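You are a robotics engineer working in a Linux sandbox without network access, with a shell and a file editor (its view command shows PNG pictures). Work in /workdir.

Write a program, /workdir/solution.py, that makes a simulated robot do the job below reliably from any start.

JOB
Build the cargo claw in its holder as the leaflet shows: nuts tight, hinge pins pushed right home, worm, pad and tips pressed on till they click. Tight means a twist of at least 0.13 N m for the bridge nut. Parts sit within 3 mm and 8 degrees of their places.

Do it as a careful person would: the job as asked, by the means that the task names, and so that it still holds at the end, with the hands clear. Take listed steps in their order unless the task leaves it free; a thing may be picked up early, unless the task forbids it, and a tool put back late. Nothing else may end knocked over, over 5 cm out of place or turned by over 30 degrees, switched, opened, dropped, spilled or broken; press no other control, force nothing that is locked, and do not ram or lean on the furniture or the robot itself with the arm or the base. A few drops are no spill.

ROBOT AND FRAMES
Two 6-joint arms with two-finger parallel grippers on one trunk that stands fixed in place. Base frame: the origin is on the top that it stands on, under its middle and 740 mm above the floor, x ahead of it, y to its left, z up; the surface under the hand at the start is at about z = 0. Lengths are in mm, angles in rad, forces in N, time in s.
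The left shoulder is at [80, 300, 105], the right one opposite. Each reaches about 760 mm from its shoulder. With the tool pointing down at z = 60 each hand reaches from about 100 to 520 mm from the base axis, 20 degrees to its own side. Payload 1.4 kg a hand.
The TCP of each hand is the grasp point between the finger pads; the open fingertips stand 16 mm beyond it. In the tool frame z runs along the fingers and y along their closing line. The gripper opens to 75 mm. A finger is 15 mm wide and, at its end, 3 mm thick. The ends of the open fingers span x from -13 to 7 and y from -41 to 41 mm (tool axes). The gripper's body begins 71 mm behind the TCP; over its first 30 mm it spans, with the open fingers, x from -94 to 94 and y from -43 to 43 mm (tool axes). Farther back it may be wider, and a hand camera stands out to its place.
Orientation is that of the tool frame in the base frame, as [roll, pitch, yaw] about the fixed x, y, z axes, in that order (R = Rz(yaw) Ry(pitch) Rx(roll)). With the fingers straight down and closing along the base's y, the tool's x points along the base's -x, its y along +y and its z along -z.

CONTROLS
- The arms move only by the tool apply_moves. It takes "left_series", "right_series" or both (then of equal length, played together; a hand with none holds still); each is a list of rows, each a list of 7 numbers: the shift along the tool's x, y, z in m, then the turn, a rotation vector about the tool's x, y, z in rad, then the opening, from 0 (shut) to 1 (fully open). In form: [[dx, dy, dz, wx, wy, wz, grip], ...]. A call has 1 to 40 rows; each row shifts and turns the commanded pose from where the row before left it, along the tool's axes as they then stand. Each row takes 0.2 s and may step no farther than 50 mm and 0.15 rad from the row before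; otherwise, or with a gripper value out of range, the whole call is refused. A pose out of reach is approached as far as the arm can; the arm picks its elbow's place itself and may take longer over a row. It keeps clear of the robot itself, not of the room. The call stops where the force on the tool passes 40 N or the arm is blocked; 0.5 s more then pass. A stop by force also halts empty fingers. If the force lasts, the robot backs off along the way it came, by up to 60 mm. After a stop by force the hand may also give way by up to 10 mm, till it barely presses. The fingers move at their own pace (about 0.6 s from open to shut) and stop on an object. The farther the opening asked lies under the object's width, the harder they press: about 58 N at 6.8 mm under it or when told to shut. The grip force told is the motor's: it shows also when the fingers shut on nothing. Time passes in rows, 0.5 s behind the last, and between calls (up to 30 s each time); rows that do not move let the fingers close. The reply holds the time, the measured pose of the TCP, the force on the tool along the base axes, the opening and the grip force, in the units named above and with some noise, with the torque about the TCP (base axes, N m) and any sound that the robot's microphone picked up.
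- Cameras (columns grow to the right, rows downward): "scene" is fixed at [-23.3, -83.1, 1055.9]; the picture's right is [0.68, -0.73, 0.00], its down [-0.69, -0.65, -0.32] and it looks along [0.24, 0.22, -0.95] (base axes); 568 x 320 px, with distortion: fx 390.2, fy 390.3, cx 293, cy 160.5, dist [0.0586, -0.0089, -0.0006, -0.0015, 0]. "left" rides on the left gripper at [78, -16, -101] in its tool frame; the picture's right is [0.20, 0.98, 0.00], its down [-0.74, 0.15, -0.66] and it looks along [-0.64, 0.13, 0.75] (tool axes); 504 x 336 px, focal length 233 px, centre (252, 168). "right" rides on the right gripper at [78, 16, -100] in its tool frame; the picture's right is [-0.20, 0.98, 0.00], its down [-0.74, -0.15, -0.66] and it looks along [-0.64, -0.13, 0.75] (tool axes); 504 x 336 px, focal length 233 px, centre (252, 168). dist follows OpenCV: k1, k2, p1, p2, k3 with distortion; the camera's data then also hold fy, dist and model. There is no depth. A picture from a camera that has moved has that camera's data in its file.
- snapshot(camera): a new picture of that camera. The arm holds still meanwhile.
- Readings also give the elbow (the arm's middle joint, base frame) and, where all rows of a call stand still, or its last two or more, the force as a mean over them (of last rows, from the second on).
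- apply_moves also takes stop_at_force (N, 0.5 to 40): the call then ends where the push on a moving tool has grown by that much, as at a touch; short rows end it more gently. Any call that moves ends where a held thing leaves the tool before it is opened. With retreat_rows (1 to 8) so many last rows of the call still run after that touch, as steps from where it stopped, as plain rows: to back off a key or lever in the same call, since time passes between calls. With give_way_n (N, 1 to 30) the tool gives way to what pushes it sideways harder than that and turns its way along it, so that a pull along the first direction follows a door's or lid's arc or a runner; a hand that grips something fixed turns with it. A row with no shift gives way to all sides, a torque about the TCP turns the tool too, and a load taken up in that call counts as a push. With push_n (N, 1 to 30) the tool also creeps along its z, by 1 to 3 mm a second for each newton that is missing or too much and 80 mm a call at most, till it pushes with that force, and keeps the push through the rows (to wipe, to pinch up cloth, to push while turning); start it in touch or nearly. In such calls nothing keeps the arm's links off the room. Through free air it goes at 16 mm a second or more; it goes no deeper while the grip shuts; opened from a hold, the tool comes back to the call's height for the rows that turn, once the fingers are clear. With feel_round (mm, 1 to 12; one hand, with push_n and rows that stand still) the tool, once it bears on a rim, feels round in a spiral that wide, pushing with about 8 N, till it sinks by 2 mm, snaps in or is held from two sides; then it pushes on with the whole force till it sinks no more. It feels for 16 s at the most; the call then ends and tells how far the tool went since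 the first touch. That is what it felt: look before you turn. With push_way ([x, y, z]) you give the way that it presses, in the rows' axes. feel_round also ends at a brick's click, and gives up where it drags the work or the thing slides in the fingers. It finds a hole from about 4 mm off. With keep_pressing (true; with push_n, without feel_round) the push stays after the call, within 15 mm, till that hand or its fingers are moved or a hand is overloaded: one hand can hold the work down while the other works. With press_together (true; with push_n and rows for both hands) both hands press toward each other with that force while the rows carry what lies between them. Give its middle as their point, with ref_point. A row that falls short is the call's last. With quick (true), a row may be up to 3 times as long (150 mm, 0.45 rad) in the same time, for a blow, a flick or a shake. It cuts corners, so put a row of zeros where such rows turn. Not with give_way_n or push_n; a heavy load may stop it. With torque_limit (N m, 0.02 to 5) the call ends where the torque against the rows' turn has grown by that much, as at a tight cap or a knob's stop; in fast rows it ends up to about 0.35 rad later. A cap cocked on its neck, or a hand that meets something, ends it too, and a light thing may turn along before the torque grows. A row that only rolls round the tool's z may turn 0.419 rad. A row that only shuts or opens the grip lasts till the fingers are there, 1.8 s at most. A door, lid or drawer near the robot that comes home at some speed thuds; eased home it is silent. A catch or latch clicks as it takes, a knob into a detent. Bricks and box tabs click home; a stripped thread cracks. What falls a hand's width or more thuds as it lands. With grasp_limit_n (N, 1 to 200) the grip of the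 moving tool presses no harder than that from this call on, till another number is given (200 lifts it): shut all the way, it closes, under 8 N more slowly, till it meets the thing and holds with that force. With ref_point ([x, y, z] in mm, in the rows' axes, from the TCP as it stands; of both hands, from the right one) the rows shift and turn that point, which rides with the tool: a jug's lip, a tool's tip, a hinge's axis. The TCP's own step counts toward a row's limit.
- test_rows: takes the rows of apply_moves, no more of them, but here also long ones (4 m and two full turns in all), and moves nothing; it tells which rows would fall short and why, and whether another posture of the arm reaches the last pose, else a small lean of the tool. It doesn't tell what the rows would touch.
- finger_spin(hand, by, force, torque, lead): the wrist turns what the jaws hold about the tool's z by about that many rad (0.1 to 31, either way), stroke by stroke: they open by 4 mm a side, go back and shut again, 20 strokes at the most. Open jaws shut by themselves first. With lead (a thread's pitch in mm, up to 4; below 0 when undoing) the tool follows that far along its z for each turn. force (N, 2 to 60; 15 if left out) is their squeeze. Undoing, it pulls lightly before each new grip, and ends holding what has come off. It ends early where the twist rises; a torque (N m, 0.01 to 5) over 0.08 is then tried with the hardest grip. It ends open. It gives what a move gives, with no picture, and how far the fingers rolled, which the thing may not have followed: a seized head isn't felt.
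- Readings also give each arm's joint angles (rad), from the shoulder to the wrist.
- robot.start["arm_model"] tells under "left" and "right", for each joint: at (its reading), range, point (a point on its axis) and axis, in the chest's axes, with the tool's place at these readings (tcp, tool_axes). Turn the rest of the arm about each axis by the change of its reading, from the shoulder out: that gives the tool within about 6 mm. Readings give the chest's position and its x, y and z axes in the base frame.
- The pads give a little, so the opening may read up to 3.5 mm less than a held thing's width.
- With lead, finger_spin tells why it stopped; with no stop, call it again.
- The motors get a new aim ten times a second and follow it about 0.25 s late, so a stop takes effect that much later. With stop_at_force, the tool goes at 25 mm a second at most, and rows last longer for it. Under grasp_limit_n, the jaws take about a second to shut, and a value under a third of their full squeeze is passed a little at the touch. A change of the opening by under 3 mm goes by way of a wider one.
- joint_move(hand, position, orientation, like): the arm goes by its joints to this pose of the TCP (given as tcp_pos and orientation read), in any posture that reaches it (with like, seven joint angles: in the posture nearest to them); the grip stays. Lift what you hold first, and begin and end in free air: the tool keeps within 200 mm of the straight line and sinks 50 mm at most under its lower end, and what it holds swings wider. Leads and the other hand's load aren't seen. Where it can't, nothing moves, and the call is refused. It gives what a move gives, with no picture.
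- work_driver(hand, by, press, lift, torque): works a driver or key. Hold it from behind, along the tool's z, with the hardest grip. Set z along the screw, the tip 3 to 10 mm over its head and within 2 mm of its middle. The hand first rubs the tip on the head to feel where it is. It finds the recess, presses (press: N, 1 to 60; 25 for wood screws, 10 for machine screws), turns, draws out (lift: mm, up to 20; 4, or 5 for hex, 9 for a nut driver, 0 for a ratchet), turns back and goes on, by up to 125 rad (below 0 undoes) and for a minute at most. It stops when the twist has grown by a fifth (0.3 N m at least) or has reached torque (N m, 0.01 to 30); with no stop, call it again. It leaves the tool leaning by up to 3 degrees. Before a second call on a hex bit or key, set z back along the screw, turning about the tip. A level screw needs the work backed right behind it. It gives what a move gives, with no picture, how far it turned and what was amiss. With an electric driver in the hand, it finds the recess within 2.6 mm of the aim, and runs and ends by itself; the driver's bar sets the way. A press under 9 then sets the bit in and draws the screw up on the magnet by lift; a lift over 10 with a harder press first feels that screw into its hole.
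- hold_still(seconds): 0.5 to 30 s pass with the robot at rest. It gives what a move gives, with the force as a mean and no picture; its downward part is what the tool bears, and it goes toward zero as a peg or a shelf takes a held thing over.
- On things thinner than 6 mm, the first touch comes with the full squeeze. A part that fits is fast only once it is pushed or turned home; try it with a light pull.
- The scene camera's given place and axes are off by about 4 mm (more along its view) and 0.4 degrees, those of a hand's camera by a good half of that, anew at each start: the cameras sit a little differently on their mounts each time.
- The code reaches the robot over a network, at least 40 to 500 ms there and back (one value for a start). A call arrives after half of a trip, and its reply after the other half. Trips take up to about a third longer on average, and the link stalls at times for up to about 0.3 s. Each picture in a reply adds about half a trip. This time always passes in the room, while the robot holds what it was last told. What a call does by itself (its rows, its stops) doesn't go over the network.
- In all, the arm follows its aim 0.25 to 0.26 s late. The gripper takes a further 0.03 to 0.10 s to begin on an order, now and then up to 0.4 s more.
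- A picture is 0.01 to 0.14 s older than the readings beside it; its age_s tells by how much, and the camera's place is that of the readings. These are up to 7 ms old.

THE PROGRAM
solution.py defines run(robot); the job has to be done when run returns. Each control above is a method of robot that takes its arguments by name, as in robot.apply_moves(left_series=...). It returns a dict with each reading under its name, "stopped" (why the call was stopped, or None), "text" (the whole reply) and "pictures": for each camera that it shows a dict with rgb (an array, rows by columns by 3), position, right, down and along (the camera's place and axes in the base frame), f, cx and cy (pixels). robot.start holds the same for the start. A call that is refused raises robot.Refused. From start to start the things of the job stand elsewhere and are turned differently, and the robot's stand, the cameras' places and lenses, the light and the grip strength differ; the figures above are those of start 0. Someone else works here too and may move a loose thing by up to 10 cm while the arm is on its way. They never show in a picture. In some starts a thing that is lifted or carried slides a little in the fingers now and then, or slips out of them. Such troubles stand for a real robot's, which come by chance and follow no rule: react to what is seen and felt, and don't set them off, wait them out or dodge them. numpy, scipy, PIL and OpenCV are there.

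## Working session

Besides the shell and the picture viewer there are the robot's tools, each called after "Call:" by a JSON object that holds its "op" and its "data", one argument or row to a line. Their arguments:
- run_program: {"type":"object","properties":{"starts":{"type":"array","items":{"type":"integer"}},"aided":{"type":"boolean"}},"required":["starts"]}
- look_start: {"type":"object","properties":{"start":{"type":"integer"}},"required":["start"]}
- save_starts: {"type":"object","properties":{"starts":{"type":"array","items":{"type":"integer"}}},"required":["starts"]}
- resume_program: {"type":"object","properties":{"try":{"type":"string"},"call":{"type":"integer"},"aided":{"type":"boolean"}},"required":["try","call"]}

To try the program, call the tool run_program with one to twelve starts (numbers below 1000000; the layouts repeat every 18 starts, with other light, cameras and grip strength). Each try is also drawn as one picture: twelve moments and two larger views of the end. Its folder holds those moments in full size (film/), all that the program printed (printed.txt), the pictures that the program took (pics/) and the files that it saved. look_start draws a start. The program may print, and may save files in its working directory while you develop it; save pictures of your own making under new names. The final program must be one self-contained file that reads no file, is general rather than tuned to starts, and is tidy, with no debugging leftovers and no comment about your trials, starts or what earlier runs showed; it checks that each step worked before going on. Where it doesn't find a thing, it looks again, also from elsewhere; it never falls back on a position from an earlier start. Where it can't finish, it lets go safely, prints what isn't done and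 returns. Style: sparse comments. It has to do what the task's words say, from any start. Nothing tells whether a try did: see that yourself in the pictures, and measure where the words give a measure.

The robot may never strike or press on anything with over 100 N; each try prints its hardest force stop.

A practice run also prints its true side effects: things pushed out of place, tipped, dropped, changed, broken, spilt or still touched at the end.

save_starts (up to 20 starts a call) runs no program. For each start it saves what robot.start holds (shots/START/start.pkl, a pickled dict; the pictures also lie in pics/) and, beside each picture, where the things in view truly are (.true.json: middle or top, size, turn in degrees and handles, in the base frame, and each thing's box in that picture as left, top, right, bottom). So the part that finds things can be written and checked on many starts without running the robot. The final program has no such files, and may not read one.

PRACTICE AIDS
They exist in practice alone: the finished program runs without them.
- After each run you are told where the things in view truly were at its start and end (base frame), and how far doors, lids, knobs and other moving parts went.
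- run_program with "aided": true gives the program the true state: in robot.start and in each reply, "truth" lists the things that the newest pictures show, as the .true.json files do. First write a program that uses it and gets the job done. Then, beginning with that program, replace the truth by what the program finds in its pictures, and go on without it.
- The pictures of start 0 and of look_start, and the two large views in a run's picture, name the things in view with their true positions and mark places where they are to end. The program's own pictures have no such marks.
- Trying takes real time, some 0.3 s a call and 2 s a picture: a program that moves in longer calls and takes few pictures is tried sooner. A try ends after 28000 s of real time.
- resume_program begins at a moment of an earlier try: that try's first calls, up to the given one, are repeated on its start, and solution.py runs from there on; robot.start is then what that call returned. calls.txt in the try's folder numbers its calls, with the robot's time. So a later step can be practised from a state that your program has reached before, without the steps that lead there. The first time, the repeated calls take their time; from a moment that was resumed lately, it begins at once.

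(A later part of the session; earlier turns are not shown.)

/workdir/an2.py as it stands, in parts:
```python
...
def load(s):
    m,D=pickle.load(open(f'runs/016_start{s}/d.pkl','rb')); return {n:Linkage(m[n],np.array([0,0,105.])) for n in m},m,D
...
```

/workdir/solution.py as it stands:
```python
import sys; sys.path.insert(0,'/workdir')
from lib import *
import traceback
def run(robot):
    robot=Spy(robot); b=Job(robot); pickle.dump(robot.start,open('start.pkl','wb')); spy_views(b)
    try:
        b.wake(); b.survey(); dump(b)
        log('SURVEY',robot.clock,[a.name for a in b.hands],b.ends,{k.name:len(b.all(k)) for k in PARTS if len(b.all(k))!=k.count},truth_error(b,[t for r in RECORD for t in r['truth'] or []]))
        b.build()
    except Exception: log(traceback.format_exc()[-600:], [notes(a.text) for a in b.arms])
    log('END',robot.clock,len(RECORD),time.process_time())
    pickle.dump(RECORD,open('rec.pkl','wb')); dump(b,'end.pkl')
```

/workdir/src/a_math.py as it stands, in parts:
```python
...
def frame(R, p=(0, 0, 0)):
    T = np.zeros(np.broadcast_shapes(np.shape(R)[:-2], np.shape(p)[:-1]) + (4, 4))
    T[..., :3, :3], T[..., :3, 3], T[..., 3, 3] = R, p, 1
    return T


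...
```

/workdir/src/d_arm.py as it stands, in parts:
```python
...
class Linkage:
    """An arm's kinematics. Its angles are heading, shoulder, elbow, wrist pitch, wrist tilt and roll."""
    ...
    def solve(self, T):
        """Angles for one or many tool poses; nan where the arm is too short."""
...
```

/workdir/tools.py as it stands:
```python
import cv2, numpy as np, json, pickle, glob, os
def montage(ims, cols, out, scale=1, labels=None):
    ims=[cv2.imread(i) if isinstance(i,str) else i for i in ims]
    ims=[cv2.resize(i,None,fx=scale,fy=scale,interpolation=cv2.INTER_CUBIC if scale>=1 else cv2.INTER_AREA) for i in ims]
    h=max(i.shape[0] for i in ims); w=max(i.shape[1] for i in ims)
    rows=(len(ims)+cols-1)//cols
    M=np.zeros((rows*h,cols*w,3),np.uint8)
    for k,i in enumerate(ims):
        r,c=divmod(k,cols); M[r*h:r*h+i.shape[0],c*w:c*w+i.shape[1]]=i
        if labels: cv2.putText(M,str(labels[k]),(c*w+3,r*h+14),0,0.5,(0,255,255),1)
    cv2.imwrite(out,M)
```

View /workdir/runs/015_start0/film.png

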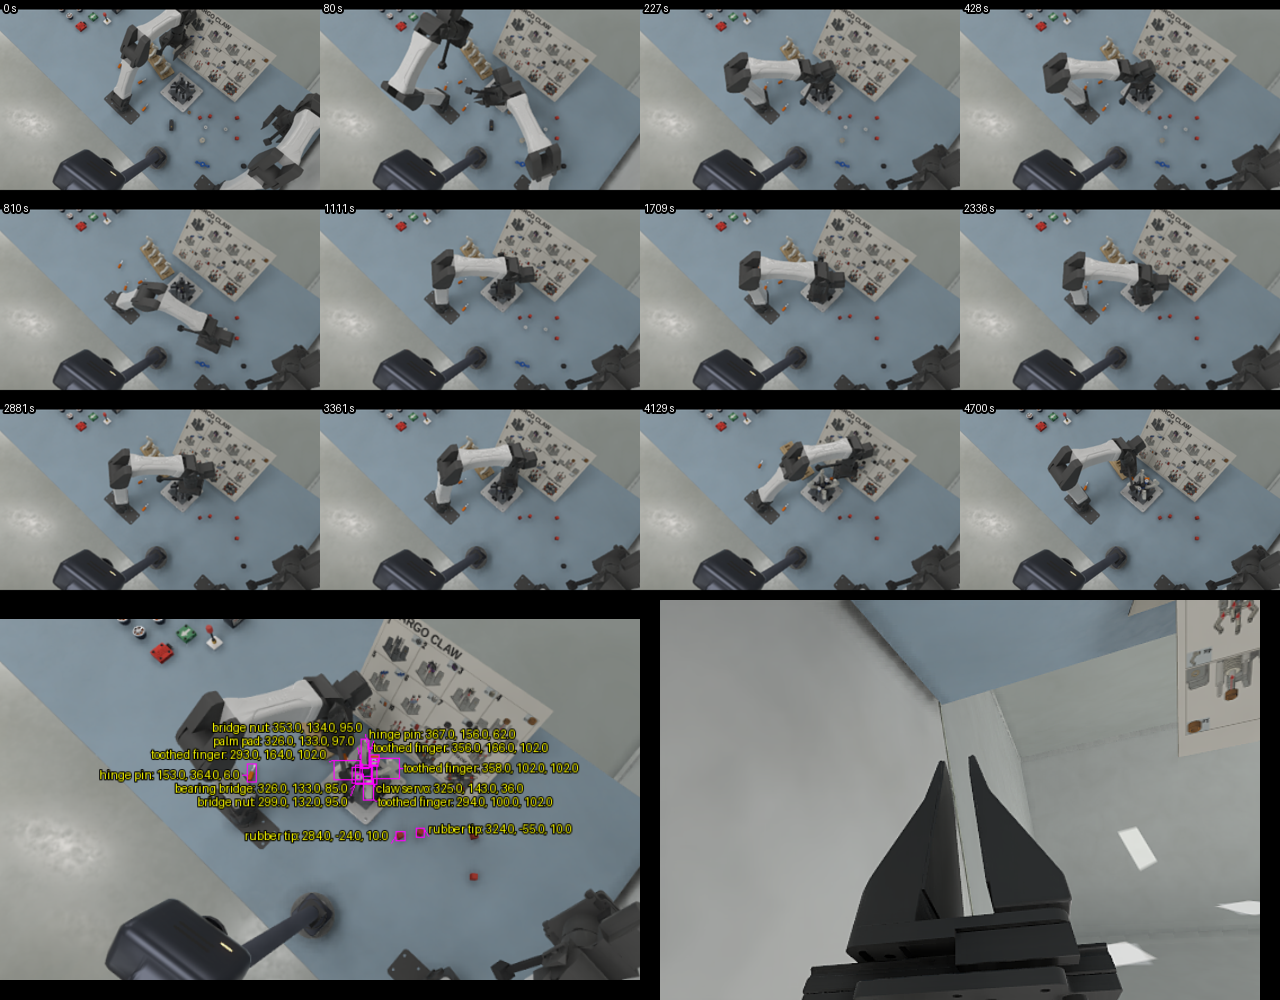

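```bash
cd /workdir && W=150 ./lg 015_start0 "^MOVE 173" 75
```

```text
MOVE 173 servo left 6.2 155. 45. 22. -> 325. 125. 27. lean 25 0. 10.1 38.8 0. 0. 21.9 
 nudge 1.8 3.3 -7. 0. -9.9 0. 0. 4.6 -13.5 0.2 -13.6 -2.6 3.3 
 nudge 2.3 0. 0. 0. -7.9 0. -6. -0.8 1.2 -0.1 -13.5 -2.6 -7.4 
 nudge 1.8 0. -4.5 0. 7.6 0. 0. -0.5 -3.3 -0.3 1.2 -0.4 -3.3 
 nudge 1.7 0. 0. 0. 6. -2.7 0. 1. 2.7 -1.1 1.9 0.1 0 
 nudge 1.1 0. 0. 0. 4. 0. 0. 1.6 -0.3 2.6 1.7 2. 1.7 
 closed -0.4 -0.3 0.0 0.1 -0.5 -0.3 39.5 57.8 0.2 -0.4 1.6 
 carry 1.9 -0.6 -0.1 1.6 1.1 -0.2 -0.6 2.5 2.5 2.5 2.5 2.5 2.5 2.5 5. 10. 10. 0. 0. 22.0 
 nudge 1.5 6.4 -5.2 0. -2.8 0. 0. 5.4 -1.9 -1.5 0.8 -5.6 -1.3 
 slid -6.3 1.2 0.9 1.7 8.5 1.7 0.5 0.6 0.6 
 nudge 12.9 -44.5 -141.5 155.1 -163.6 -66.2 0. -40.2 -142.2 156.1 -154.7 -61.1 -5.7 
 nudge 7.1 -4.3 0. 0. -15.4 0. 20. -2.5 -0.1 3.5 -17.3 -1.1 24.7 
 nudge 2.4 0. 0. 0. 0. 0. -16.9 2.1 1.2 -1.6 2.4 1.7 -13.1 
 nudge 1.8 0. 0. 0. -3. 0. 0. 2.1 -1.1 0.5 -1.2 -1.3 -0.8 
 nudge 7.1 17.6 0. 0. 10.1 32.7 0. 20.9 -2.5 2.7 16.1 34.6 -0.4 
 nudge 6.1 -2.4 0. 0. -9.6 0. 0. -4.8 -0.5 0.6 -7.5 -1.8 2.2 
 nudge 3.0 -2.9 0. 0. 0. 0. 0. -2.1 2.9 -3. 0.4 -1.3 -3.5 
 nudge 2.6 0. 0. 0. 0. 4.4 7.8 1.4 1.1 -0.7 0.4 3.5 10.7 
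 nudge 2.7 0. 0. 0. -3. 0. 0. 3.3 -0.3 0.3 -0.1 -1. -0.3 
 nudge 2.8 -1.2 0. 0. -3.1 0. 0. -2.3 1. -0.4 -0.6 -0.1 -0.2 
 nudge 2.6 0. 0. 0. 0. 0. -10.1 -1.9 -0.3 -0.2 1.8 -3.2 -12.7 
 nudge 2.7 0. 0. 0. -2.8 0. 0. 3.4 0.3 -0.1 -0.9 1.8 3. 
 nudge 2.6 0. 0. 0. -4. 0. 8.6 -1.4 -0.1 -0.1 -7. -1.6 9.5 
 nudge 2.7 0. 0. 0. 0. 5.6 20.2 -0.3 0.4 1. -0.9 7.9 19. 
 nudge 2.1 1.2 0. 0. 0. 0. 0. 1.9 -0.8 1.1 -0.3 -1.7 0.9 
 nudge 2.1 0.6 0. 0. 0. 0. 0. 0.3 -0.2 0.6 -0.4 0.2 0.3 
 nudge 1.9 0.1 0. 0. 0. 0. 0. -1.3 -1.2 2.7 -1.3 -1.5 -0.8 
 nudge 2.1 0. 0. 0. 0. 0. -4.4 -1.1 1. -1.5 1. 0.5 -10.3 
 nudge 2.1 1.3 0. 0. 0. 0. 0. 1.2 0.1 0.4 -0.5 0.1 0.2 
 nudge 2.2 1.4 0. 0. 0. 0. 0. 0.9 -0.2 0.2 -0.2 0.5 0.8 
 aligned 0 9.6 -0.0 -0.1 0 blind -0.1 0. 0.4 -0.2 
 went 7.7 0.2 -0.1 0. -0.6 0.5 2.6 
 shove 3.5 9.3 1.3 -1.9 0 1.2 -1.2 6.3 0
 rim 7.6 -0.5 -0.4 0 blind -0.6
 nudge 7.9 0. 0. 0. -15.5 0. 11.8 1.1 -0.9 2.7 -18.4 0 9.5 
 nudge 1.9 0. 0. 0. 0. 0. 7.7 1.5 -0.9 1.6 -1.5 0.3 11.5 
 nudge 1.7 -0.8 0. 0. 0. 0. 0. -2.7 0.3 -0.2 0.1 -0.4 -0.6 
 nudge 1.8 -1.2 0. 0. 0. 0. 0. -1.1 0.5 -0.7 0.9 1. 0.4 
 nudge 2.6 0. 0. 0. 4.6 0. -14.1 -0.2 0.9 -0.6 3.2 -0.9 -10.9 
 nudge 1.8 -1.4 0. 0. 0. 0. 0. -0.8 -0.5 1.4 -1.4 0.2 -2.2 
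 nudge 1.8 0. 0. 0. 0. 0. 2.8 1.2 -0.7 2. 0.2 -1.7 2.3 
 nudge 2.1 -1.4 -4.6 0. 0. 0. 0. -2.4 -0.6 -2.8 3.5 -0.2 -0.4 
 nudge 1.8 -0.8 0. 0. 0. 0. 0. -0.3 -2.4 3.7 -1.2 0.5 -0.5 
 nudge 2.1 0. -5.1 0. 0. 0. 0. -1.1 -9.5 -2.2 1.7 -2.6 -2.1 
 nudge 2.2 0. 5.7 0. 0. 0. 0. 0.8 14.2 3.6 -3.8 2.6 2.2 
 nudge 2.7 -1.5 -7.7 0. 0. 0. 0. -2.1 -12.3 -2.8 3.4 -1.7 -0.8 
 nudge 1.9 0. 2.7 0. 0. 0. 0. 2. 10.4 2.6 -1.7 2.1 0.5 
 nudge 2.6 0. -7.9 0. 0. 0. 0. -2.2 -7.9 -1.5 2.2 -3.1 -1.6 
 nudge 2.2 1.7 0. 0. 0. 0. -12.7 5.2 0.4 1.3 -1.5 2.8 -10.1 
 nudge 2.2 2. 0. 0. 0. 0. 0. 1.6 -0.2 1.3 -1.1 -0.2 -0.3 
 nudge 2.1 0. 0. 0. 0. 0. 7.2 -3.1 1. 0.6 -0.1 -2.7 7.7 
 nudge 2.1 0. 0. 0. 0. 0. -5.1 -1. 0.2 -0.6 1. 0.7 -8.6 
 nudge 2.0 0.8 0. 0. 0. 0. 0. 2.3 -0.3 0.7 -0.9 1.3 2. 
 nudge 2.1 1.2 0. 0. 0. 0. 0. -0.2 -0.2 0.6 -0.3 -0.1 -0.2 
 aligned 1 9.9 -0.4 -0.1 0 blind -0.4 -0.3 0.3 0.5 
 went 8.6 -1.0 0.4 0 -1.4 0.6 4. 
 shove 3.5 9.0 -0.5 0.4 0 -0.1 0.7 5.4 0
 rim 8.1 -1.2 0.4 0 blind -1.2
 nudge 9.3 0. 0. 0. -17.9 0. 11. -2.3 -0.8 3.9 -16.6 -1. 8.8 
 nudge 2.2 0. 0. 0. -3.4 0. 0. 2.2 -0.6 0.3 -2.6 0.7 1.1 
 nudge 1.3 0. 0. 0. 0. 0. -1.5 -2.8 -0.3 0.1 0.8 -1.5 -2.4 
 nudge 1.6 0. 0. 0. 0. 0. -5.1 1.8 1.5 -1.5 1.8 0.9 -0.9 
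 nudge 1.5 -1.4 0. 0. 0. 0. 0. -2.4 -1. 0.7 1. -0.3 0.3 
 nudge 2.0 0. 0. 0. 0. 0. -11. 0 0.2 -0.4 0.4 -2.3 -7.4 
 nudge 1.8 -1.9 0. 0. 0. 0. 0. -1.1 -0.4 0.8 -1. 1.6 2.5 
 nudge 1.8 -1.9 0. 0. 0. 0. 0. -1.6 -0.6 1.2 -0.3 -0.9 -1.4 
 nudge 1.5 -1.1 0. 0. 0. 0. 0. -2.2 -1.3 2.3 -1.1 -2.3 -1.5 
 nudge 1.5 -1. 0. 0. 0. 0. 0. 1. 1.2 -1.5 1.7 2.2 1.1 
 nudge 1.6 0. 0. 0. 0. 0. -3.8 2.2 0.9 -1.2 0.9 -1.5 -2.4 
 nudge 1.5 0. 0. 0. 0. 0. -3. 0.8 -1.6 2.3 -2.3 0.7 -6.3 
 nudge 1.7 0. 0. 0. 0. 0. 6.2 -0.4 -0.3 -0.1 1.3 -0.7 9.1 
 nudge 1.6 0. 0. 0. 0. 0. -4.8 -0.3 -0.4 0.2 0.2 -1.4 -6. 
 nudge 1.6 -0.2 0. 0. 0. 0. 0. -4.6 1. 0. -0.6 -0.9 -1.4 
 nudge 1.5 -0.7 0. 0. 0. 0. 0. -1.5 -0.2 0.1 -0.1 0.2 0.4 
 nudge 1.6 0. 0. 0. 0. 0. 2.5 -1.4 0.7 -0.4 1.2 -3.2 -1.4 
```

```bash
cd /workdir && cat runs/016_start0/solution.py; cat an5.py; ls runs/016_start0; cat sim0.py | head -60
```

```text
import sys; sys.path.insert(0,'/workdir')
from lib import *
def run(robot):
    s=int(os.getcwd().split('start')[-1]); rng=np.random.default_rng(s); B=Belief(); A=[Arm(robot,n,B) for n in ('left','right')]; D=[]
    def keep(tag,r,n=0):
        d={k:v for k,v in r.items() if k not in ('pictures','truth')}; d['cams']={c:{k:v for k,v in p.items() if k!='rgb'} for c,p in r.get('pictures',{}).items()}
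        D.append((tag,n,[a.aim.copy() for a in A],d))
    def both(aims,tag):
        r=robot.apply_moves(**{a.name+'_series':a.rows(x,12) for a,x in zip(A,aims)})
        for a,x in zip(A,aims): a.aim=x[-1]; a.read(r)
        keep(tag,r,len(aims[0]))
    keep('start',robot.start)
    for a in A:
        a.follow([a.within_limits(a.link.solve(moved(a.link.pose(a.q),80*UP)))])
    for p in range(2):
        for a in A:
            r=[170,250,330,410][(s+2*p+(a is A[0]))%4]; h=-45 if a is A[0] and r>300 else 0; t={170:0,250:15,330:25,410:35}[r]
            q=a.link.solve(lean(h,t,a.link.base+[r*np.cos(rad(h)),r*np.sin(rad(h)),165])); q[5]=rng.uniform(-1,1); q[4]=rng.uniform(-.3,.3)
            log(a.name,q,a.link.room(q)); a.follow([q])
        q0=[a.q.copy() for a in A]
        for k in range(3): both([[a.aim] for a in A],'rest')
        if p==0:
            for k in range(3):
                for a in A: keep('snap',robot.snapshot(camera=a.name))
        u=np.array([1,3,3,2,2,2])/1000
        for k in list(range(-4,13))+list(range(11,-13,-1)): both([[q+u*k]*2 for q in q0],'stair')
        for k in range(12):
            n=1+k%3; sg=rng.choice([-1,1],6); d=sg*(np.array([4,20,16,14,12,14])/1000+rng.uniform(0,0.012,6))
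            both([[a.q+d]*n for a in A],'jump'); both([[a.aim] for a in A],'after')
    pickle.dump((robot.start['arm_model'],D),open('d.pkl','wb'))
from an4 import *
np.set_printoptions(precision=1,suppress=True,linewidth=190)
S=sum([series(s) for s in (0,5,13,4,9,8)],[])
sett={1:[],2:[],3:[]}; res=[]; stair=[]
for s,n,l,R in S:
    J=[(R[i-1],R[i],R[i+1]) for i in range(len(R)) if R[i][0]=='jump']
    for a,b,c in J: sett[b[1]].append((c[3]-b[3])*np.sign(b[2]-a[3])*1e3)
    lag=np.array([(c[2]-c[3])*1e3 for a,b,c in J]); mv=np.array([(c[3]-a[3])*1e3 for a,b,c in J])
    up=np.nanmean(np.where(mv>2.5,lag,np.nan),0); dn=np.nanmean(np.where(mv<-2.5,lag,np.nan),0)
    res+=list(np.where(mv>2.5,lag-up,np.where(mv<-2.5,lag-dn,np.nan)))
    st=[r for r in R if r[0]=='stair']; L=np.array([r[2]-r[3] for r in st])*1e3; q=st[4][3]
    stair.append(np.r_[L[12:17].std(0),L[-10:].std(0)])
    print(s,n[0],'r%.0f'%norm(l.pose(q)[:2,3]-l.base[:2]),l.load(q)[1:4],'jump up',up,'dn',dn,'| stair up',L[13:17].mean(0),'dn',L[-10:].mean(0))
for k in sett: print(k,np.mean(sett[k],0),np.std(sett[k],0))
print('scatter',np.nanstd(res,0)*1.1,'stair',np.mean(stair,0))
calls.txt
d.pkl
film
film.png
log.txt
pics
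printed.txt
solution.py
"setup(n): planner with a perfect arm on layout n"
import sys; _a=sys.argv; sys.argv=['x','0']
exec(open('/workdir/fake.py').read().split("for n in map")[0]); sys.argv=_a
def setup(n):
    global B
    B=Job(Sim(n)); things,B.table,e=L[n]; B.ends=[min(e[0],-430),max(e[1],430)]; B.seen[:]=True
    for a in B.arms: a.read=lambda r:None; a.send([B.parked(a)],12)
    for k,T in things: B.things.append(Thing(B.belief,KINDS[k],T,spread(1,1)))
    B.holder,B.rack=B.all(HOLDER)[0],B.all(RACK)[0]; return B
def add(B,k,T): t=Thing(B.belief,k,B.holder.pose()@T,spread(1,1)); B.things.append(t); return t
```

```bash
cd /workdir && cat an4.py; cat > an6.py <<'E'
from lib import *
np.set_printoptions(precision=2,suppress=True,linewidth=190)
for s in (0,5,13):
    model,D=pickle.load(open(f'runs/016_start{s}/d.pkl','rb'))
    for n in ('left','right'):
        l=Linkage(model[n],np.array(D[0][3]['chest position'],float)); R=[]
        for tag,k,aims,d in D:
            if tag=='snap': continue
            q=l.solve(frame(Rotation.from_euler('xyz',d[n+'_orientation']).as_matrix(),d[n+'_tcp_pos']))
            j=np.array(d[n+'_joint angles'])[[0,1,3,4,5,6]]
            R.append((tag,aims[n=='right'],q,j))
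        Q=np.array([r[2] for r in R]); J=np.array([r[3] for r in R]); A=np.array([r[1] for r in R])
        sg=np.array([np.sign(np.corrcoef(Q[:,i],J[:,i])[0,1]) for i in range(6)])
        E=Q-sg*J; print(s,n,sg,'sd(q-j)',E.std(0)*1e3,'mean',E.mean(0))
        st=[i for i,r in enumerate(R) if r[0]=='stair'][:41]
        if s==0 and n=='left':
            for i in st[:30]: print((A[i]-Q[st[0]])*1e3,(Q[i]-Q[st[0]])*1e3,sg*(J[i]-J[st[0]])*1e3)
print(D[1][3]['text'])
E
python an6.py
```

```text
from an2 import *
def series(s):
    L,m,D=load(s); out=[]
    for i,n in enumerate(L):
        l=L[n]; M=m[n]; at=np.delete(M['at'],2); tool=frame(Rotation.from_matrix(np.array(M['tool_axes']).T).as_matrix(),np.add(M['tcp'],[0,0,105])); q0=l.solve(tool)
        sg=np.sign((l.chain(q0)[2]*np.delete(M['axis'],2,0)).sum(1))
        R=[(tag,k,a[i],q0+sg*(np.delete(d[n+'_joint angles'],2)-at),l.solve(pose(d,n)),np.array(d[n+'_contact_force']),np.array(d[n+'_moment'])) for tag,k,a,d in D if tag not in('snap','start')]
        h=len(R)//2; out+=[(s,n,l,R[:h]),(s,n,l,R[h:])]
    return out
if __name__=='__main__':
    S=series(0)+series(5)[:2]
    im=np.full((6*170,6*250,3),255,np.uint8)
    for c,(s,n,l,R) in enumerate(S):
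        st=[r for r in R if r[0]=='stair']; A=np.array([r[2] for r in st]); Q=np.array([r[3] for r in st]); o=A[4]
        for j in range(6):
            k=[9,3,3,4.5,4.5,4.5][j]*1000; x0,y0=j*250+125,c*170+85
            cv2.line(im,(x0-120,y0),(x0+120,y0),(200,200,200)); cv2.line(im,(x0,y0-80),(x0,y0+80),(200,200,200))
            P=np.c_[x0+(A[:,j]-o[j])*k,y0-(Q[:,j]-o[j])*k].astype(np.int32); cv2.polylines(im,[P],False,(200,0,0))
            for p in P: cv2.circle(im,tuple(int(v) for v in p),2,(0,0,200),-1)
        cv2.putText(im,'%d %s r%.0f'%(s,n,norm(l.pose(o)[:2,3]-l.base[:2])),(2,c*170+14),0,0.45,(0,0,0))
    cv2.imwrite('v/a.png',im)
0 left [-1.  1.  1.  1. -1. -1.] sd(q-j) [0.82 0.81 1.12 1.12 1.11 1.  ] mean [-0.   -0.   -0.24  0.24  1.57 -0.  ]
[ -0.42 -10.12 -13.24   1.5   -0.2  -11.22] [0. 0. 0. 0. 0. 0.] [-0.  0.  0.  0. -0. -0.]
[  0.58  -7.12 -10.24   3.5    1.8   -9.22] [ 1.65 -1.24  0.44 -0.77  2.91  1.37] [-0.  0.  0.  0. -0. -1.]
[ 1.58 -4.12 -7.24  5.5   3.8  -7.22] [ 3.21 -0.43 -0.26 -0.69  2.52 -0.03] [ 3.  0.  0.  0.  1. -0.]
[ 2.58 -1.12 -4.24  7.5   5.8  -5.22] [ 1.25 -0.48 -0.2  -0.83  2.8   0.98] [ 2.  0.  0.  0. -0. -0.]
[ 3.58  1.88 -1.24  9.5   7.8  -3.22] [ 2.81 -0.41 -0.27 -0.64  2.41 -0.42] [ 3.  0.  0.  0.  1. -1.]
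[ 4.58  4.88  1.76 11.5   9.8  -1.22] [ 3.32 -0.05  0.12  2.89  3.4   0.31] [ 3.  0.  0.  2.  1. -0.]
[ 5.58  7.88  4.76 13.5  11.8   0.78] [ 3.72 -0.44  0.45  2.9   3.5   0.7 ] [ 3.  0.  0.  2.  1. -0.]
[ 6.58 10.88  7.76 15.5  13.8   2.78] [ 4.82 -0.89  1.2   5.86  4.91  1.92] [ 3.  0.  1.  4.  1. -0.]
[ 7.58 13.88 10.76 17.5  15.8   4.78] [5.79 0.61 3.6  9.58 5.63 1.32] [ 5.  1.  1. 11.  3. -0.]
[ 8.58 16.88 13.76 19.5  17.8   6.78] [ 6.59  1.46  3.69 11.58 10.61  4.01] [ 5.  1.  3. 11.  8.  2.]
[ 9.58 19.88 16.76 21.5  19.8   8.78] [ 4.93  2.45  9.12 12.83  9.72  0.86] [ 5.  1. 10. 11.  8.  2.]
[10.58 22.88 19.76 23.5  21.8  10.78] [ 6.18  8.04 13.11 11.85 13.14  4.41] [ 5.  8. 12. 12. 12.  2.]
[11.58 25.88 22.76 25.5  23.8  12.78] [ 9.63  8.61 15.34 14.12 18.61  7.84] [ 8.  8. 14. 14. 15.  5.]
[12.58 28.88 25.76 27.5  25.8  14.78] [ 8.63 14.64 16.03 18.83 18.21  7.48] [ 8. 15. 15. 18. 15.  5.]
[13.58 31.88 28.76 29.5  27.8  16.78] [ 7.65 20.89 20.73 18.33 16.73  5.09] [ 8. 22. 19. 19. 15.  5.]
[14.58 34.88 31.76 31.5  29.8  18.78] [ 8.86 21.73 22.97 20.32 20.68  6.35] [ 8. 22. 21. 21. 19.  5.]
[15.58 37.88 34.76 33.5  31.8  20.78] [11.11 20.59 25.61 21.08 23.88 10.56] [12. 22. 24. 21. 22.  9.]
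[14.58 34.88 31.76 31.5  29.8  18.78] [11.13 20.77 25.87 22.54 23.32 10.7 ] [12. 22. 24. 23. 21. 11.]
[13.58 31.88 28.76 29.5  27.8  16.78] [11.13 20.77 25.87 22.54 23.32 10.7 ] [12. 22. 24. 23. 21. 11.]
[12.58 28.88 25.76 27.5  25.8  14.78] [ 9.76 22.87 23.79 24.42 21.32  8.5 ] [10. 22. 24. 23. 21.  9.]
[11.58 25.88 22.76 25.5  23.8  12.78] [ 9.09 21.76 24.34 23.86 21.87  9.76] [10. 22. 24. 23. 21.  9.]
[10.58 22.88 19.76 23.5  21.8  10.78] [ 9.09 22.14 24.02 23.81 21.87  9.76] [ 8. 22. 24. 23. 21.  9.]
[ 9.58 19.88 16.76 21.5  19.8   8.78] [ 8.69 22.25 23.12 24.65 21.79  9.37] [ 8. 22. 22. 23. 19.  9.]
[ 8.58 16.88 13.76 19.5  17.8   6.78] [ 6.64 22.75 22.68 24.59 21.78  9.32] [ 7. 22. 22. 25. 19.  9.]
[ 7.58 13.88 10.76 17.5  15.8   4.78] [ 4.19 22.85 21.63 25.25 19.37  6.97] [ 5. 22. 21. 25. 19.  7.]
[ 6.58 10.88  7.76 15.5  13.8   2.78] [ 5.36 21.46 22.83 23.4  20.16  8.01] [ 5. 22. 21. 25. 19.  7.]
[ 5.58  7.88  4.76 13.5  11.8   0.78] [ 7.9  17.19 21.15 23.96 19.74  8.31] [ 7. 17. 19. 25. 19.  9.]
[ 4.58  4.88  1.76 11.5   9.8  -1.22] [ 7.4  16.94 20.98 22.18 20.83 10.65] [ 7. 19. 19. 23. 19.  7.]
[ 3.58  1.88 -1.24  9.5   7.8  -3.22] [ 4.9  17.61 15.98 21.33 18.59  7.  ] [ 5. 19. 15. 21. 17.  7.]
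[ 2.58 -1.12 -4.24  7.5   5.8  -5.22] [ 6.45 16.49 13.22 21.01 17.45  5.4 ] [ 5. 17. 12. 21. 15.  4.]
0 right [1. 1. 1. 1. 1. 1.] sd(q-j) [0.82 0.87 1.09 0.89 0.92 1.  ] mean [ 0.   -0.   -0.24  0.24 -1.57  0.  ]
5 left [-1.  1.  1.  1. -1. -1.] sd(q-j) [0.85 1.06 1.07 1.04 0.86 1.06] mean [-0.   -0.   -0.24  0.24  1.57 -0.  ]
5 right [1. 1. 1. 1. 1. 1.] sd(q-j) [0.82 0.97 1.08 1.05 0.93 0.87] mean [-0.   -0.   -0.24  0.24 -1.57 -0.  ]
13 left [-1.  1.  1.  1. -1. -1.] sd(q-j) [0.82 0.86 1.02 0.85 0.98 1.09] mean [-0.   -0.   -0.24  0.24  1.57 -0.  ]
13 right [1. 1. 1. 1. 1. 1.] sd(q-j) [0.78 0.91 1.14 1.   0.99 1.06] mean [-0.   -0.   -0.24  0.24 -1.57 -0.  ]
clock: 10.7
left_tcp_pos: [295.7, 56.5, 168.4]
left_orientation: [2.985, 0.461, 1.534]
left_contact_force: [0.5, -0.3, -0.7]
left_mean force: [1.01, -0.61, 0.67]
left_moment: [0.04, 0.03, 0.05]
left_grip_width: 12.0
left_finger_force: 0.0
left_joint angles: [0.78, -0.017, 0.0, 1.696, 1.025, 1.351, -0.742]
left_elbow: [71.1, 289.1, 369.2]
right_tcp_pos: [316.0, -250.7, 175.4]
right_orientation: [2.869, 0.134, 2.519]
right_contact_force: [1.2, 0.7, -0.1]
right_mean force: [1.24, -0.06, 1.13]
right_moment: [-0.02, -0.01, 0.01]
right_grip_width: 12.2
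right_finger_force: 0.0
right_joint angles: [0.0, -0.15, 0.0, 1.782, 1.244, 1.428, 0.625]
right_elbow: [40.0, -299.9, 366.0]
left joints allow a turn about the tool's z of: [1.222, -2.967]
right joints allow a turn about the tool's z of: [1.396, -2.967]
chest position: [0.1, 0.1, 105.0]
chest axes: [[1.0, 0.0, 0.0], [0.0, 1.0, 0.0], [0.0, 0.0, 1.0]]
```

```bash
cd /workdir && python an5.py | cut -c1-230
```

```text
0 l r255 [4.3 5.5 0.4] jump up [ 4.5 10.8  8.6 11.3 10.8 10. ] dn [ -4.5 -12.  -19.8  -4.9 -11.1 -11.5] | stair up [ 4.6 12.7 10.6 10.6  8.8 10.5] dn [ -4.4 -15.7 -15.4 -11.1 -11.6 -10.3]
0 l r411 [7.2 6.  0.9] jump up [ 1.8 16.2  2.3 15.4  7.8 12.7] dn [ -3.3 -16.3 -16.5 -10.3 -11.6 -11.8] | stair up [ 1.9 14.  10.3 13.6  9.9  7.6] dn [ -5.8 -17.4 -24.4  -7.9 -13.5 -12.6]
0 r r186 [3.2 5.1 0. ] jump up [ 3.  11.6 12.  11.5 10.1  8.2] dn [ -3.8  -9.9   nan  -7.2 -13.5  -9.2] | stair up [ 2.4 11.  13.6 11.   7.5  8.3] dn [ -6.2 -14.1 -18.3  -9.4 -14.4 -11.4]
0 r r337 [5.8 5.8 0.6] jump up [ 1.8 14.3 10.8 13.7 10.2 12.3] dn [ -2.8 -17.8 -16.  -13.4 -10.1 -10.2] | stair up [ 2.3 13.6 13.6 13.6  9.4 10.1] dn [ -6.5 -19.9 -18.3 -10.9 -12.9 -12.6]
5 l r336 [5.7 5.8 0.6] jump up [ 2.9 17.5  8.  12.  14.8 11.1] dn [ -2.6 -15.2 -20.7 -12.6 -10.3  -4.7] | stair up [ 4.3 12.5  9.  13.8 12.8  8.8] dn [ -4.3 -15.  -19.4 -12.   -7.7  -5.1]
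5 l r189 [3.2 5.1 0. ] jump up [ 2.2 12.2 10.5 12.9 11.   6.1] dn [ -6.9 -11.3 -17.4  -9.3 -11.9  -9.6] | stair up [ 3.2 14.  11.  10.8 10.9  4.5] dn [ -3.9 -10.4 -19.8  -9.9  -8.9  -5.6]
5 r r253 [4.3 5.5 0.4] jump up [ 2.  10.8 14.4 12.   9.5  8.8] dn [ -3.8 -15.  -16.8 -10.5 -12.1 -10.1] | stair up [ 4.4 14.9  7.7 15.1  8.8 10.1] dn [ -3.6 -18.4 -17.2 -12.2 -12.1  -6.7]
5 r r411 [7.2 6.  0.9] jump up [ 2.9 20.2  2.7 12.5 15.1 11.5] dn [ -3.9 -18.7 -18.1 -11.7  -8.1  -7.4] | stair up [ 7.1 16.2  7.  11.  13.8 13.1] dn [ -4.  -23.2 -16.3 -17.1  -9.4 -10.1]
13 l r339 [5.6 5.8 0.6] jump up [ 3.2  9.5 14.4 11.4  8.5  8.6] dn [ -3.8 -17.1 -12.7 -18.   -8.1  -7.3] | stair up [ 4.7 14.1 12.2 15.3  6.1  6.4] dn [ -6.6 -19.1 -11.3 -15.5  -7.2  -8.7]
13 l r187 [3.3 5.1 0. ] jump up [ 2.9  8.9 15.3  9.3  7.5 10.5] dn [ -6.7 -10.4  -4.5 -12.6  -9.8  -4.9] | stair up [ 6.1 14.   8.1 11.5  8.3 10.8] dn [ -5.1 -13.2 -12.5 -14.3  -8.4  -6.4]
13 r r261 [4.2 5.5 0.4] jump up [ 3.3 11.9  9.7 12.   8.5  7.6] dn [ -4.5  -9.5 -14.8 -17.6 -13.5  -6.3] | stair up [ 5.3 13.7  8.9 17.8  9.7  6.3] dn [ -8.3 -11.5 -21.6 -11.5 -15.9 -13.1]
13 r r417 [7.3 6.  0.9] jump up [ 4.7 15.2  9.5 16.1  8.9  8.5] dn [ -6.7 -21.6 -17.   -8.9 -14.  -10.5] | stair up [ 5.9 21.  10.4 16.8 10.9  8.5] dn [ -6.3 -20.1 -20.  -11.9 -14.1 -10.7]
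4 l r268 [4.2 5.5 0.4] jump up [ 3.3 16.3  5.4 13.9 11.1 13.5] dn [  0.2 -14.1   nan  -6.6  -8.1  -7.3] | stair up [ 5.5 16.  11.6  9.2 12.   9.5] dn [ -3.3 -17.1 -19.5 -11.5  -8.9 -11.9]
4 l r423 [7.2 6.  0.9] jump up [ 4.3 17.7  8.9 10.5 12.8  8.5] dn [ -6.3 -18.1 -21.9 -10.4  -9.7  -9.4] | stair up [ 3.7 18.6  9.  13.2 12.4  9.2] dn [ -6.2 -23.9 -16.  -17.1  -8.5 -13.8]
4 r r202 [3.3 5.1 0. ] jump up [ 1.8  9.6 12.   9.1 11.2  5.6] dn [ -8.3 -12.8 -12.9 -13.7 -13.4 -11.1] | stair up [ 4.4 15.3  5.1 16.3 11.2  7.1] dn [ -7.2  -8.6 -19.7 -10.1 -16.8  -9.3]
4 r r338 [5.7 5.8 0.6] jump up [ 5.9 15.4  7.4 13.6 10.3 10.2] dn [ -3.1 -16.8 -17.9 -13.5 -11.3 -10.1] | stair up [ 3.5 15.5 11.7 12.5  7.6  5.2] dn [ -8.3 -14.3 -21.  -13.3 -11.5 -12.8]
9 l r342 [5.7 5.8 0.6] jump up [ 0.5 15.1 15.  14.   9.3  8.6] dn [ -4.9 -18.1 -19.4 -15.4 -10.6  -9.1] | stair up [ 6.5 16.3  7.3 16.5  9.9 11.8] dn [ -6.9 -20.1 -18.2 -15.8 -12.5 -12. ]
9 l r171 [3.3 5.1 0. ] jump up [ 1.4 11.6  5.7  8.3 11.   7.8] dn [ -4.5 -13.7 -16.5 -11.2  -8.  -12.4] | stair up [ 7.  13.1 11.3 10.1 11.  12.1] dn [ -5.7 -13.1 -15.8 -14.4  -9.9  -9.5]
9 r r249 [4.1 5.5 0.4] jump up [ 0.1  9.3 15.9  9.9  9.8  6.4] dn [ -5.4 -15.3 -15.9 -18.1 -10.  -14.8] | stair up [ 4.3 11.6 12.6 13.  12.8  9.7] dn [ -4.6 -14.7 -16.6 -14.2  -8.   -9.3]
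9 r r431 [7.3 6.  0.9] jump up [ 3.9 18.9  5.7 12.7 10.7  8.9] dn [ -4.1 -16.8 -14.9 -12.4  -9.5 -11.9] | stair up [ 5.2 15.5 10.  15.  10.7 10.6] dn [ -7.6 -21.1 -16.2 -17.5 -11.8 -13.6]
8 l r258 [4.2 5.5 0.4] jump up [ 5.2 11.1 14.5  4.  12.9 12.8] dn [ -2.2 -11.7 -14.3 -14.9  -9.1  -8.4] | stair up [ 5.8 16.   9.1 15.  10.5  7.6] dn [ -6.  -16.1 -17.7 -14.5 -10.6  -9.6]
8 l r419 [7.3 6.  0.9] jump up [ 3.7 21.6 10.2 10.6  7.1  9.6] dn [ -4.1 -17.1 -18.7 -12.5 -10.7  -8.5] | stair up [ 5.5 20.3  8.6 11.4 10.8 12.5] dn [ -5.8 -21.6 -17.4 -18.5  -8.9  -8.9]
8 r r178 [3.3 5.1 0. ] jump up [ 4.2  8.8 13.3  8.2 10.8  7.3] dn [ -4.2  -8.6 -16.3 -12.6 -10.4 -13.6] | stair up [ 2.8  9.3 14.4  8.4 10.1  7.5] dn [ -6.7 -12.8 -17.3 -10.4  -8.8  -8.9]
8 r r334 [5.8 5.8 0.6] jump up [11.5 13.2 12.6 14.6 12.2 13.1] dn [ -3.1 -15.7 -23.  -12.2  -8.6  -5.5] | stair up [ 7.7 11.9 12.1 13.4 11.1 14.1] dn [ -3.2 -14.2 -20.3 -11.7  -7.9  -9. ]
1 [0.5 2.4 1.6 2.4 1.8 2.8] [1.1 2.5 2.  2.5 1.9 2.1]
2 [0.4 0.6 0.4 0.9 0.8 1.2] [1.2 1.4 0.8 1.3 1.2 1.6]
3 [0.1 0.2 0.6 0.4 0.3 0.4] [0.5 0.6 1.1 0.9 0.7 0.9]
scatter [2.6 3.7 5.4 3.1 2.5 3.4] stair [1.1 2.1 1.9 1.5 1.3 1.8 1.5 2.2 2.5 2.  1.8 2.1]/workdir/an5.py:9: RuntimeWarning: Mean of empty slice
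  up=np.nanmean(np.where(mv>2.5,lag,np.nan),0); dn=np.nanmean(np.where(mv<-2.5,lag,np.nan),0)
```

```bash
cd /workdir && W=130 ./lg 015_start0 "^MOVE 4019" 70 "nudge"; sed -n '/TIGHTEN 685/,$p' runs/015_start13/log.txt | grep stroke | head -14 | cut -c1-200
```

```text
MOVE 4019 pin left 3.4 187. -75. 6. -> 368. 150. 64. lean 0 -21. 0. 3.8 0. 0. 17.2 
 closed -2.4 0.2 0.6 -0.6 1.1 0.4 11.0 57.9 0.2 0.1 0.7 
 carry 1.6 -0.5 0.6 0.8 1.5 0.0 0.2 5. 10. 10. 10. 10. 10. 10. 5. 5. 1. 0. 0. 16.8 
 aligned 0 29.3 0.5 0.5 2.2 blind -2.2 -2.6 1.1 -0.2 
 went 25.9 1.8 1.8 -1.8 3.2 -2.1 0.2 
 shove 3.5 22.2 1.5 1.4 -2.5 -0.5 -1.5 -1. 1
 NOTE left the left tool went since the first touch: -2.1 1.6 -2.3 
 felt 22.6 1.6 1.6 -16.4 0.7 -0.3 -1.6 1
 in? 25.1 1.6 1.6 -17.3 
 rim 23.6 1.6 1.6 -14.0 blind 14.1
 aligned 1 24.6 0.0 0.0 -0.1 blind 0.1 0.8 0.3 0.4 
 went 19.7 -0.4 -0.4 -1.6 2.8 -2. 0.4 
 shove 3.5 4.6 -0.8 -0.8 -1.0 1.4 -3. -0.2 1
 drive 5.0 -0.2 -0.2 -1.2 4.4 -2.6 1.4 
 shove 5 4.8 -0.5 -0.5 -0.9 6.8 -4.9 5.5 1
 shove 10 5.8 -1.0 -1.0 -1.3 9.1 -8.1 4.2 1
 shove 15 5.1 -1.1 -1.1 -1.1 10.4 -9.5 8.9 1
 slid 0.0 -0.0 2.1 -0.6 -8.3 -0.6 0.5 0.5 0.5 
 home 2.6 0.4 0.4 3.5 
 released pin True 1.0 0.6 -0.0 -0.9 -0.1 -0.2 { centre : 367.0 156.0 62.0 yaw : 44.0 foot_top_z : 55.0 70.0 } 
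CHECKPOINT 2313 4169.3 cpu 168
 costs 40.0 40.0 40.0 40.0 40.0 40.0 8.3 6.0 5.9 
 relay inf inf 7. 7.7 inf inf inf inf 
MOVE 4169 pin left 7.0 138. 205. 6. -> 125. 5. 6. lean 5 -14. 0. 3.8 0. 0. 17.6 
 NOTE left "left hand out of reach approached as far as the arm can: row 1 row 1: the arm would meet the robot s body; short by 5.
SETBACK the hand did not get through
 costs 40.0 40.0 40.0 40.0 40.0 40.0 8.0 5.3 5.9 
 relay inf inf 7.7 7.8 inf inf inf inf 
MOVE 4190 pin left 7.7 138. 205. 6. -> 125. 5. 6. lean 5 -14. 0. 3.8 0. 0. 17.6 
 NOTE left "left hand out of reach approached as far as the arm can: row 1 row 1: the arm would meet the robot s body; short by 5.
SETBACK the hand did not get through
 costs 40.0 40.0 40.0 40.0 40.0 40.0 8.0 5.3 5.9 
 relay inf inf 13.9 20. inf inf inf inf 
 relay 6.2 6.3 6.3 6.2 inf inf inf inf 
MOVE 4204 pin left 6.2 138. 205. 6. -> 185. -75. 6. lean 5 -18. 0. 3.8 0. 0. 17.4 
 NOTE left "left hand out of reach approached as far as the arm can: row 2 row 2: the arm would meet the robot s body; short by 4.
SETBACK the hand did not get through
 costs 40.0 40.0 40.0 40.0 40.0 40.0 8.0 5.3 5.9 
 relay inf inf 19. 20. inf inf inf inf 
 relay 6.9 6.8 6.8 6.9 inf inf inf inf 
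MOVE 4219 pin left 6.8 138. 205. 6. -> 185. -75. 6. lean 15 -14. 0. 3.8 0. 0. 17.9 
 closed 0.1 0.0 0.0 -0.2 0.5 -0.5 11.0 57.7 -0.2 0.3 0.6 
 carry 0.7 -1.4 0.4 1.4 1.1 -0.2 1.6 20. 20. 20. 20. 20. 20. 20. 20. 20. 20. 0. 0. 17.5 
 shove 2 -3.7 -1.6 4.8 0. 0.5 0.1 1.9 1
 released pin True -0.8 -0.3 0 0 0 -0.1 { centre : 186.0 -63.0 6.0 yaw : 89.0 foot_top_z : 0.0 12.0 } 
MOVE 4292 pin left 2.0 185. -70. 6. -> 303. 169. 64. lean 5 -18. 0. 3.8 0. 0. 17.6 
 closed 0.0 -0.2 -0.3 -0.5 -0.6 0.4 11.0 57.7 1.1 -1.4 0.7 
 carry 0.8 -0.1 0.0 1.7 1.1 0.0 -0.9 5. 10. 10. 10. 10. 10. 10. 10. 20. 20. 0. 0. 17.8 
 slid -0.2 3.3 0.2 0.9 -2.1 9.2 0.1 0.5 0.5 
 aligned 0 25.3 -0.0 0.0 0.2 blind -0.2 -0.3 -0.7 0.5 
 went 23.4 -1.3 1.3 -1.5 2.1 0.4 -0.3 
 shove 3.5 24.3 -1.6 1.7 -2.2 3.1 3.2 0.4 1
 NOTE left the left tool went since the first touch: -0.5 -2.6 -1.2 
 felt 21.7 1.1 -1.1 -6.5 0. 1.1 0.8 1
 in? 24.8 -1.9 1.9 -8.5 
 rim 22.5 -3.2 3.2 -4.4 blind 4.4
 aligned 1 25.0 0.1 -0.1 -0.2 blind 0.2 0.3 0.9 -0.1 
 went 22.6 -1.0 1.0 -2.2 2.6 0.7 0.4 
 shove 3.5 22.4 -1.7 1.7 -2.9 2.8 2.2 0.9 1
 rim 22.3 -1.7 1.7 -3.0 blind 3.0
 aligned 2 26.3 0.1 -0.1 -0.1 blind 0.1 -0.6 -1. 0.4 
 went 22.1 -1.7 1.7 -2.3 2. 0.7 0. 
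 shove 3.5 22.8 -2.2 2.2 -2.8 3.7 2.9 0.3 1
 NOTE left the left tool went since the first touch: -1.3 -1.4 -4.7 
 felt 19.9 0.0 -0.0 -11.6 0.3 1.9 -1. 1
 in? 22.9 -0.0 0.0 -12.4 
 rim 22.8 0.0 -0.0 -11.8 blind 11.8
 aligned 3 24.8 0.2 -0.2 -1.2 blind 1.2 0.1 -0.6 0.1 
 went 21.5 -1.7 1.7 -3.7 2.2 0.1 0.9 
 shove 3.5 21.9 -2.2 2.2 -4.5 3.7 2.8 -0.1 1
  stroke 721 5.31 [-0.06 -0.02  0.05] [-0.1  0.3  4.2] 16.1 14.9 [{'centre': [298.0, 33.0, 100.0], 'yaw': -158.0, 'foot_top_z': [93.0, 107.0]}]
  stroke 742 4.88 [-0.02 -0.03  0.03] [ 0.5 -1.1  2.9] 16.1 15.3 [{'centre': [299.0, 33.0, 100.0], 'yaw': 2.0, 'foot_top_z': [93.0, 107.0]}]
  stroke 764 4.36 [-0.08 -0.06  0.03] [ 0.4 -0.9  2.8] 16.1 15.8 [{'centre': [299.0, 33.0, 99.0], 'yaw': 158.0, 'foot_top_z': [92.0, 106.0]}]
  stroke 785 4.00 [-0.05 -0.01  0.01] [ 1.  -2.5  2.7] 16.1 16.0 [{'centre': [299.0, 33.0, 99.0], 'yaw': -44.0, 'foot_top_z': [92.0, 106.0]}]
  stroke 806 3.58 [-0.07 -0.02  0.04] [ 0.5 -0.6  2.9] 16.1 15.1 [{'centre': [299.0, 34.0, 98.0], 'yaw': 112.0, 'foot_top_z': [91.0, 105.0]}]
  stroke 830 3.25 [-0.04  0.03  0.02] [ 1.6 -1.7  2.2] 16.1 16.0 [{'centre': [298.0, 34.0, 98.0], 'yaw': -90.0, 'foot_top_z': [91.0, 105.0]}]
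  stroke 850 2.91 [-0.06 -0.02  0.03] [-0.2 -1.4  3.7] 16.1 15.2 [{'centre': [299.0, 34.0, 98.0], 'yaw': 67.0, 'foot_top_z': [91.0, 105.0]}]
  stroke 874 2.42 [-0.05 -0.02 -0.01] [ 1.  -1.6  3.6] 16.1 15.5 [{'centre': [298.0, 34.0, 97.0], 'yaw': -134.0, 'foot_top_z': [90.0, 104.0]}]
  stroke 897 2.07 [-0.02  0.07  0.04] [ 1.6 -1.5  2.7] 16.1 14.6 [{'centre': [298.0, 34.0, 97.0], 'yaw': 22.0, 'foot_top_z': [90.0, 104.0]}]
  stroke 918 1.61 [-0.07 -0.01  0.03] [ 0.3 -0.5  2.7] 16.1 15.4 [{'centre': [298.0, 34.0, 96.0], 'yaw': -179.0, 'foot_top_z': [89.0, 103.0]}]
  stroke 940 1.11 [0.01 0.25 0.54] [ 1.1 -1.8  2.6] 15.4 56.3 [{'centre': [298.0, 34.0, 96.0], 'yaw': -24.0, 'foot_top_z': [89.0, 103.0]}]
  stroke 981 5.41 [0.08 0.   0.  ] [-2.6 -0.1  0.3] 16.1 14.9 [{'centre': [352.0, 32.0, 101.0], 'yaw': -160.0, 'foot_top_z': [94.0, 108.0]}]
  stroke 1000 5.26 [0.04 0.1  0.04] [-1.6  0.2  2.4] 15.8 15.1 [{'centre': [353.0, 33.0, 100.0], 'yaw': 55.0, 'foot_top_z': [93.0, 107.0]}]
  stroke 1018 4.96 [0.03 0.06 0.  ] [-1.1  0.7  1.9] 15.8 15.1 [{'centre': [353.0, 33.0, 100.0], 'yaw': -87.0, 'foot_top_z': [93.0, 107.0]}]
```

```bash
cd /workdir && for s in 0 13 5 7; do awk '/^MOVE/{p=($3=="worm"||$3=="pad"||$3=="nut"||$3=="bridge"); if(p)print $1,$2,$3,$4} p&&/shove|drive|went|home|released/{print}' runs/015_start$s/log.txt | sed -E "s/np.float64//g; s/array//g; s/([0-9]\.[0-9])[0-9]+/\1/g; s/[][(),']/ /g; s/ +/ /g" | awk '{ if($1=="MOVE") printf "\n%s: ",$3; else if($1=="shove") printf "S%s:%s(%s)%s ",$2,$3,$9,$10; else if($1=="went"||$1=="drive") printf "%s:%s(%s) ",substr($1,1,1),$2,$8; else if($1=="home") printf "H:%s ",$2; }' | cut -c1-420; done
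```

```text
worm: w:7.9(3.9) S3.5:7.8(4.4)0 w:8.6(5.3) S3.5:8.3(6.2)0 w:4.3(0.2) S3.5:1.4(1.5)0 S5:1.3(5.9)1 
bridge: 
bridge: w:15.8(1.2) d:8.5(1.3) d:1.4(1.8) S3:2.6(6.2)0 H:0.4 
nut: w:3.4(2.3) S3.5:2.2(5.)0 S3:1.8(4.)0 H:0.4 
nut: w:2.8(1.9) S3.5:2.5(5.1)0 S3:3.0(5.7)0 H:0.4 
pad: w:2.7(1.5) S5:2.1(5.5)1 

worm: w:15.1(9.) S3.5:14.8(7.6)0 w:19.6(11.2) S3.5:19.9(7.5)0 w:39.4(21.1) 
bridge: w:17.3(0.6) d:9.1(1.4) d:3.5(4.) d:1.5(1.6) S3:2.3(3.8)0 H:0.1 
nut: w:2.2(0.8) S3:0.0(1.9)0 H:-0.3 
nut: w:5.7(0.8) S3.5:6.7(5.7)0 w:6.4(3.5) S3.5:8.1(8.8)0 w:7.3(4.9) S3.5:6.5(5.3)0 S3:0.8(4.8)0 H:0.1 
pad: w:5.4(1.4) S3.5:6.1(3.8)1 

worm: w:6.5(4.2) S3.5:5.6(4.4)0 
bridge: w:18.8(0.4) S3.5:15.1(0.9)1 d:9.4(1.) d:3.2(1.3) d:1.5(2.8) S3:0.3(2.5)1 H:0.5 
nut: w:3.5(0.4) S3.5:0.5(2.5)1 S3:0.3(3.)1 H:0.4 
nut: w:3.1(0.3) S3.5:0.6(2.7)1 S3:1.2(2.9)1 H:0.3 
pad: w:5.1(2.2) S3.5:5.3(4.2)1 

worm: w:7.9(3.9) S3.5:7.5(4.7)0 
```

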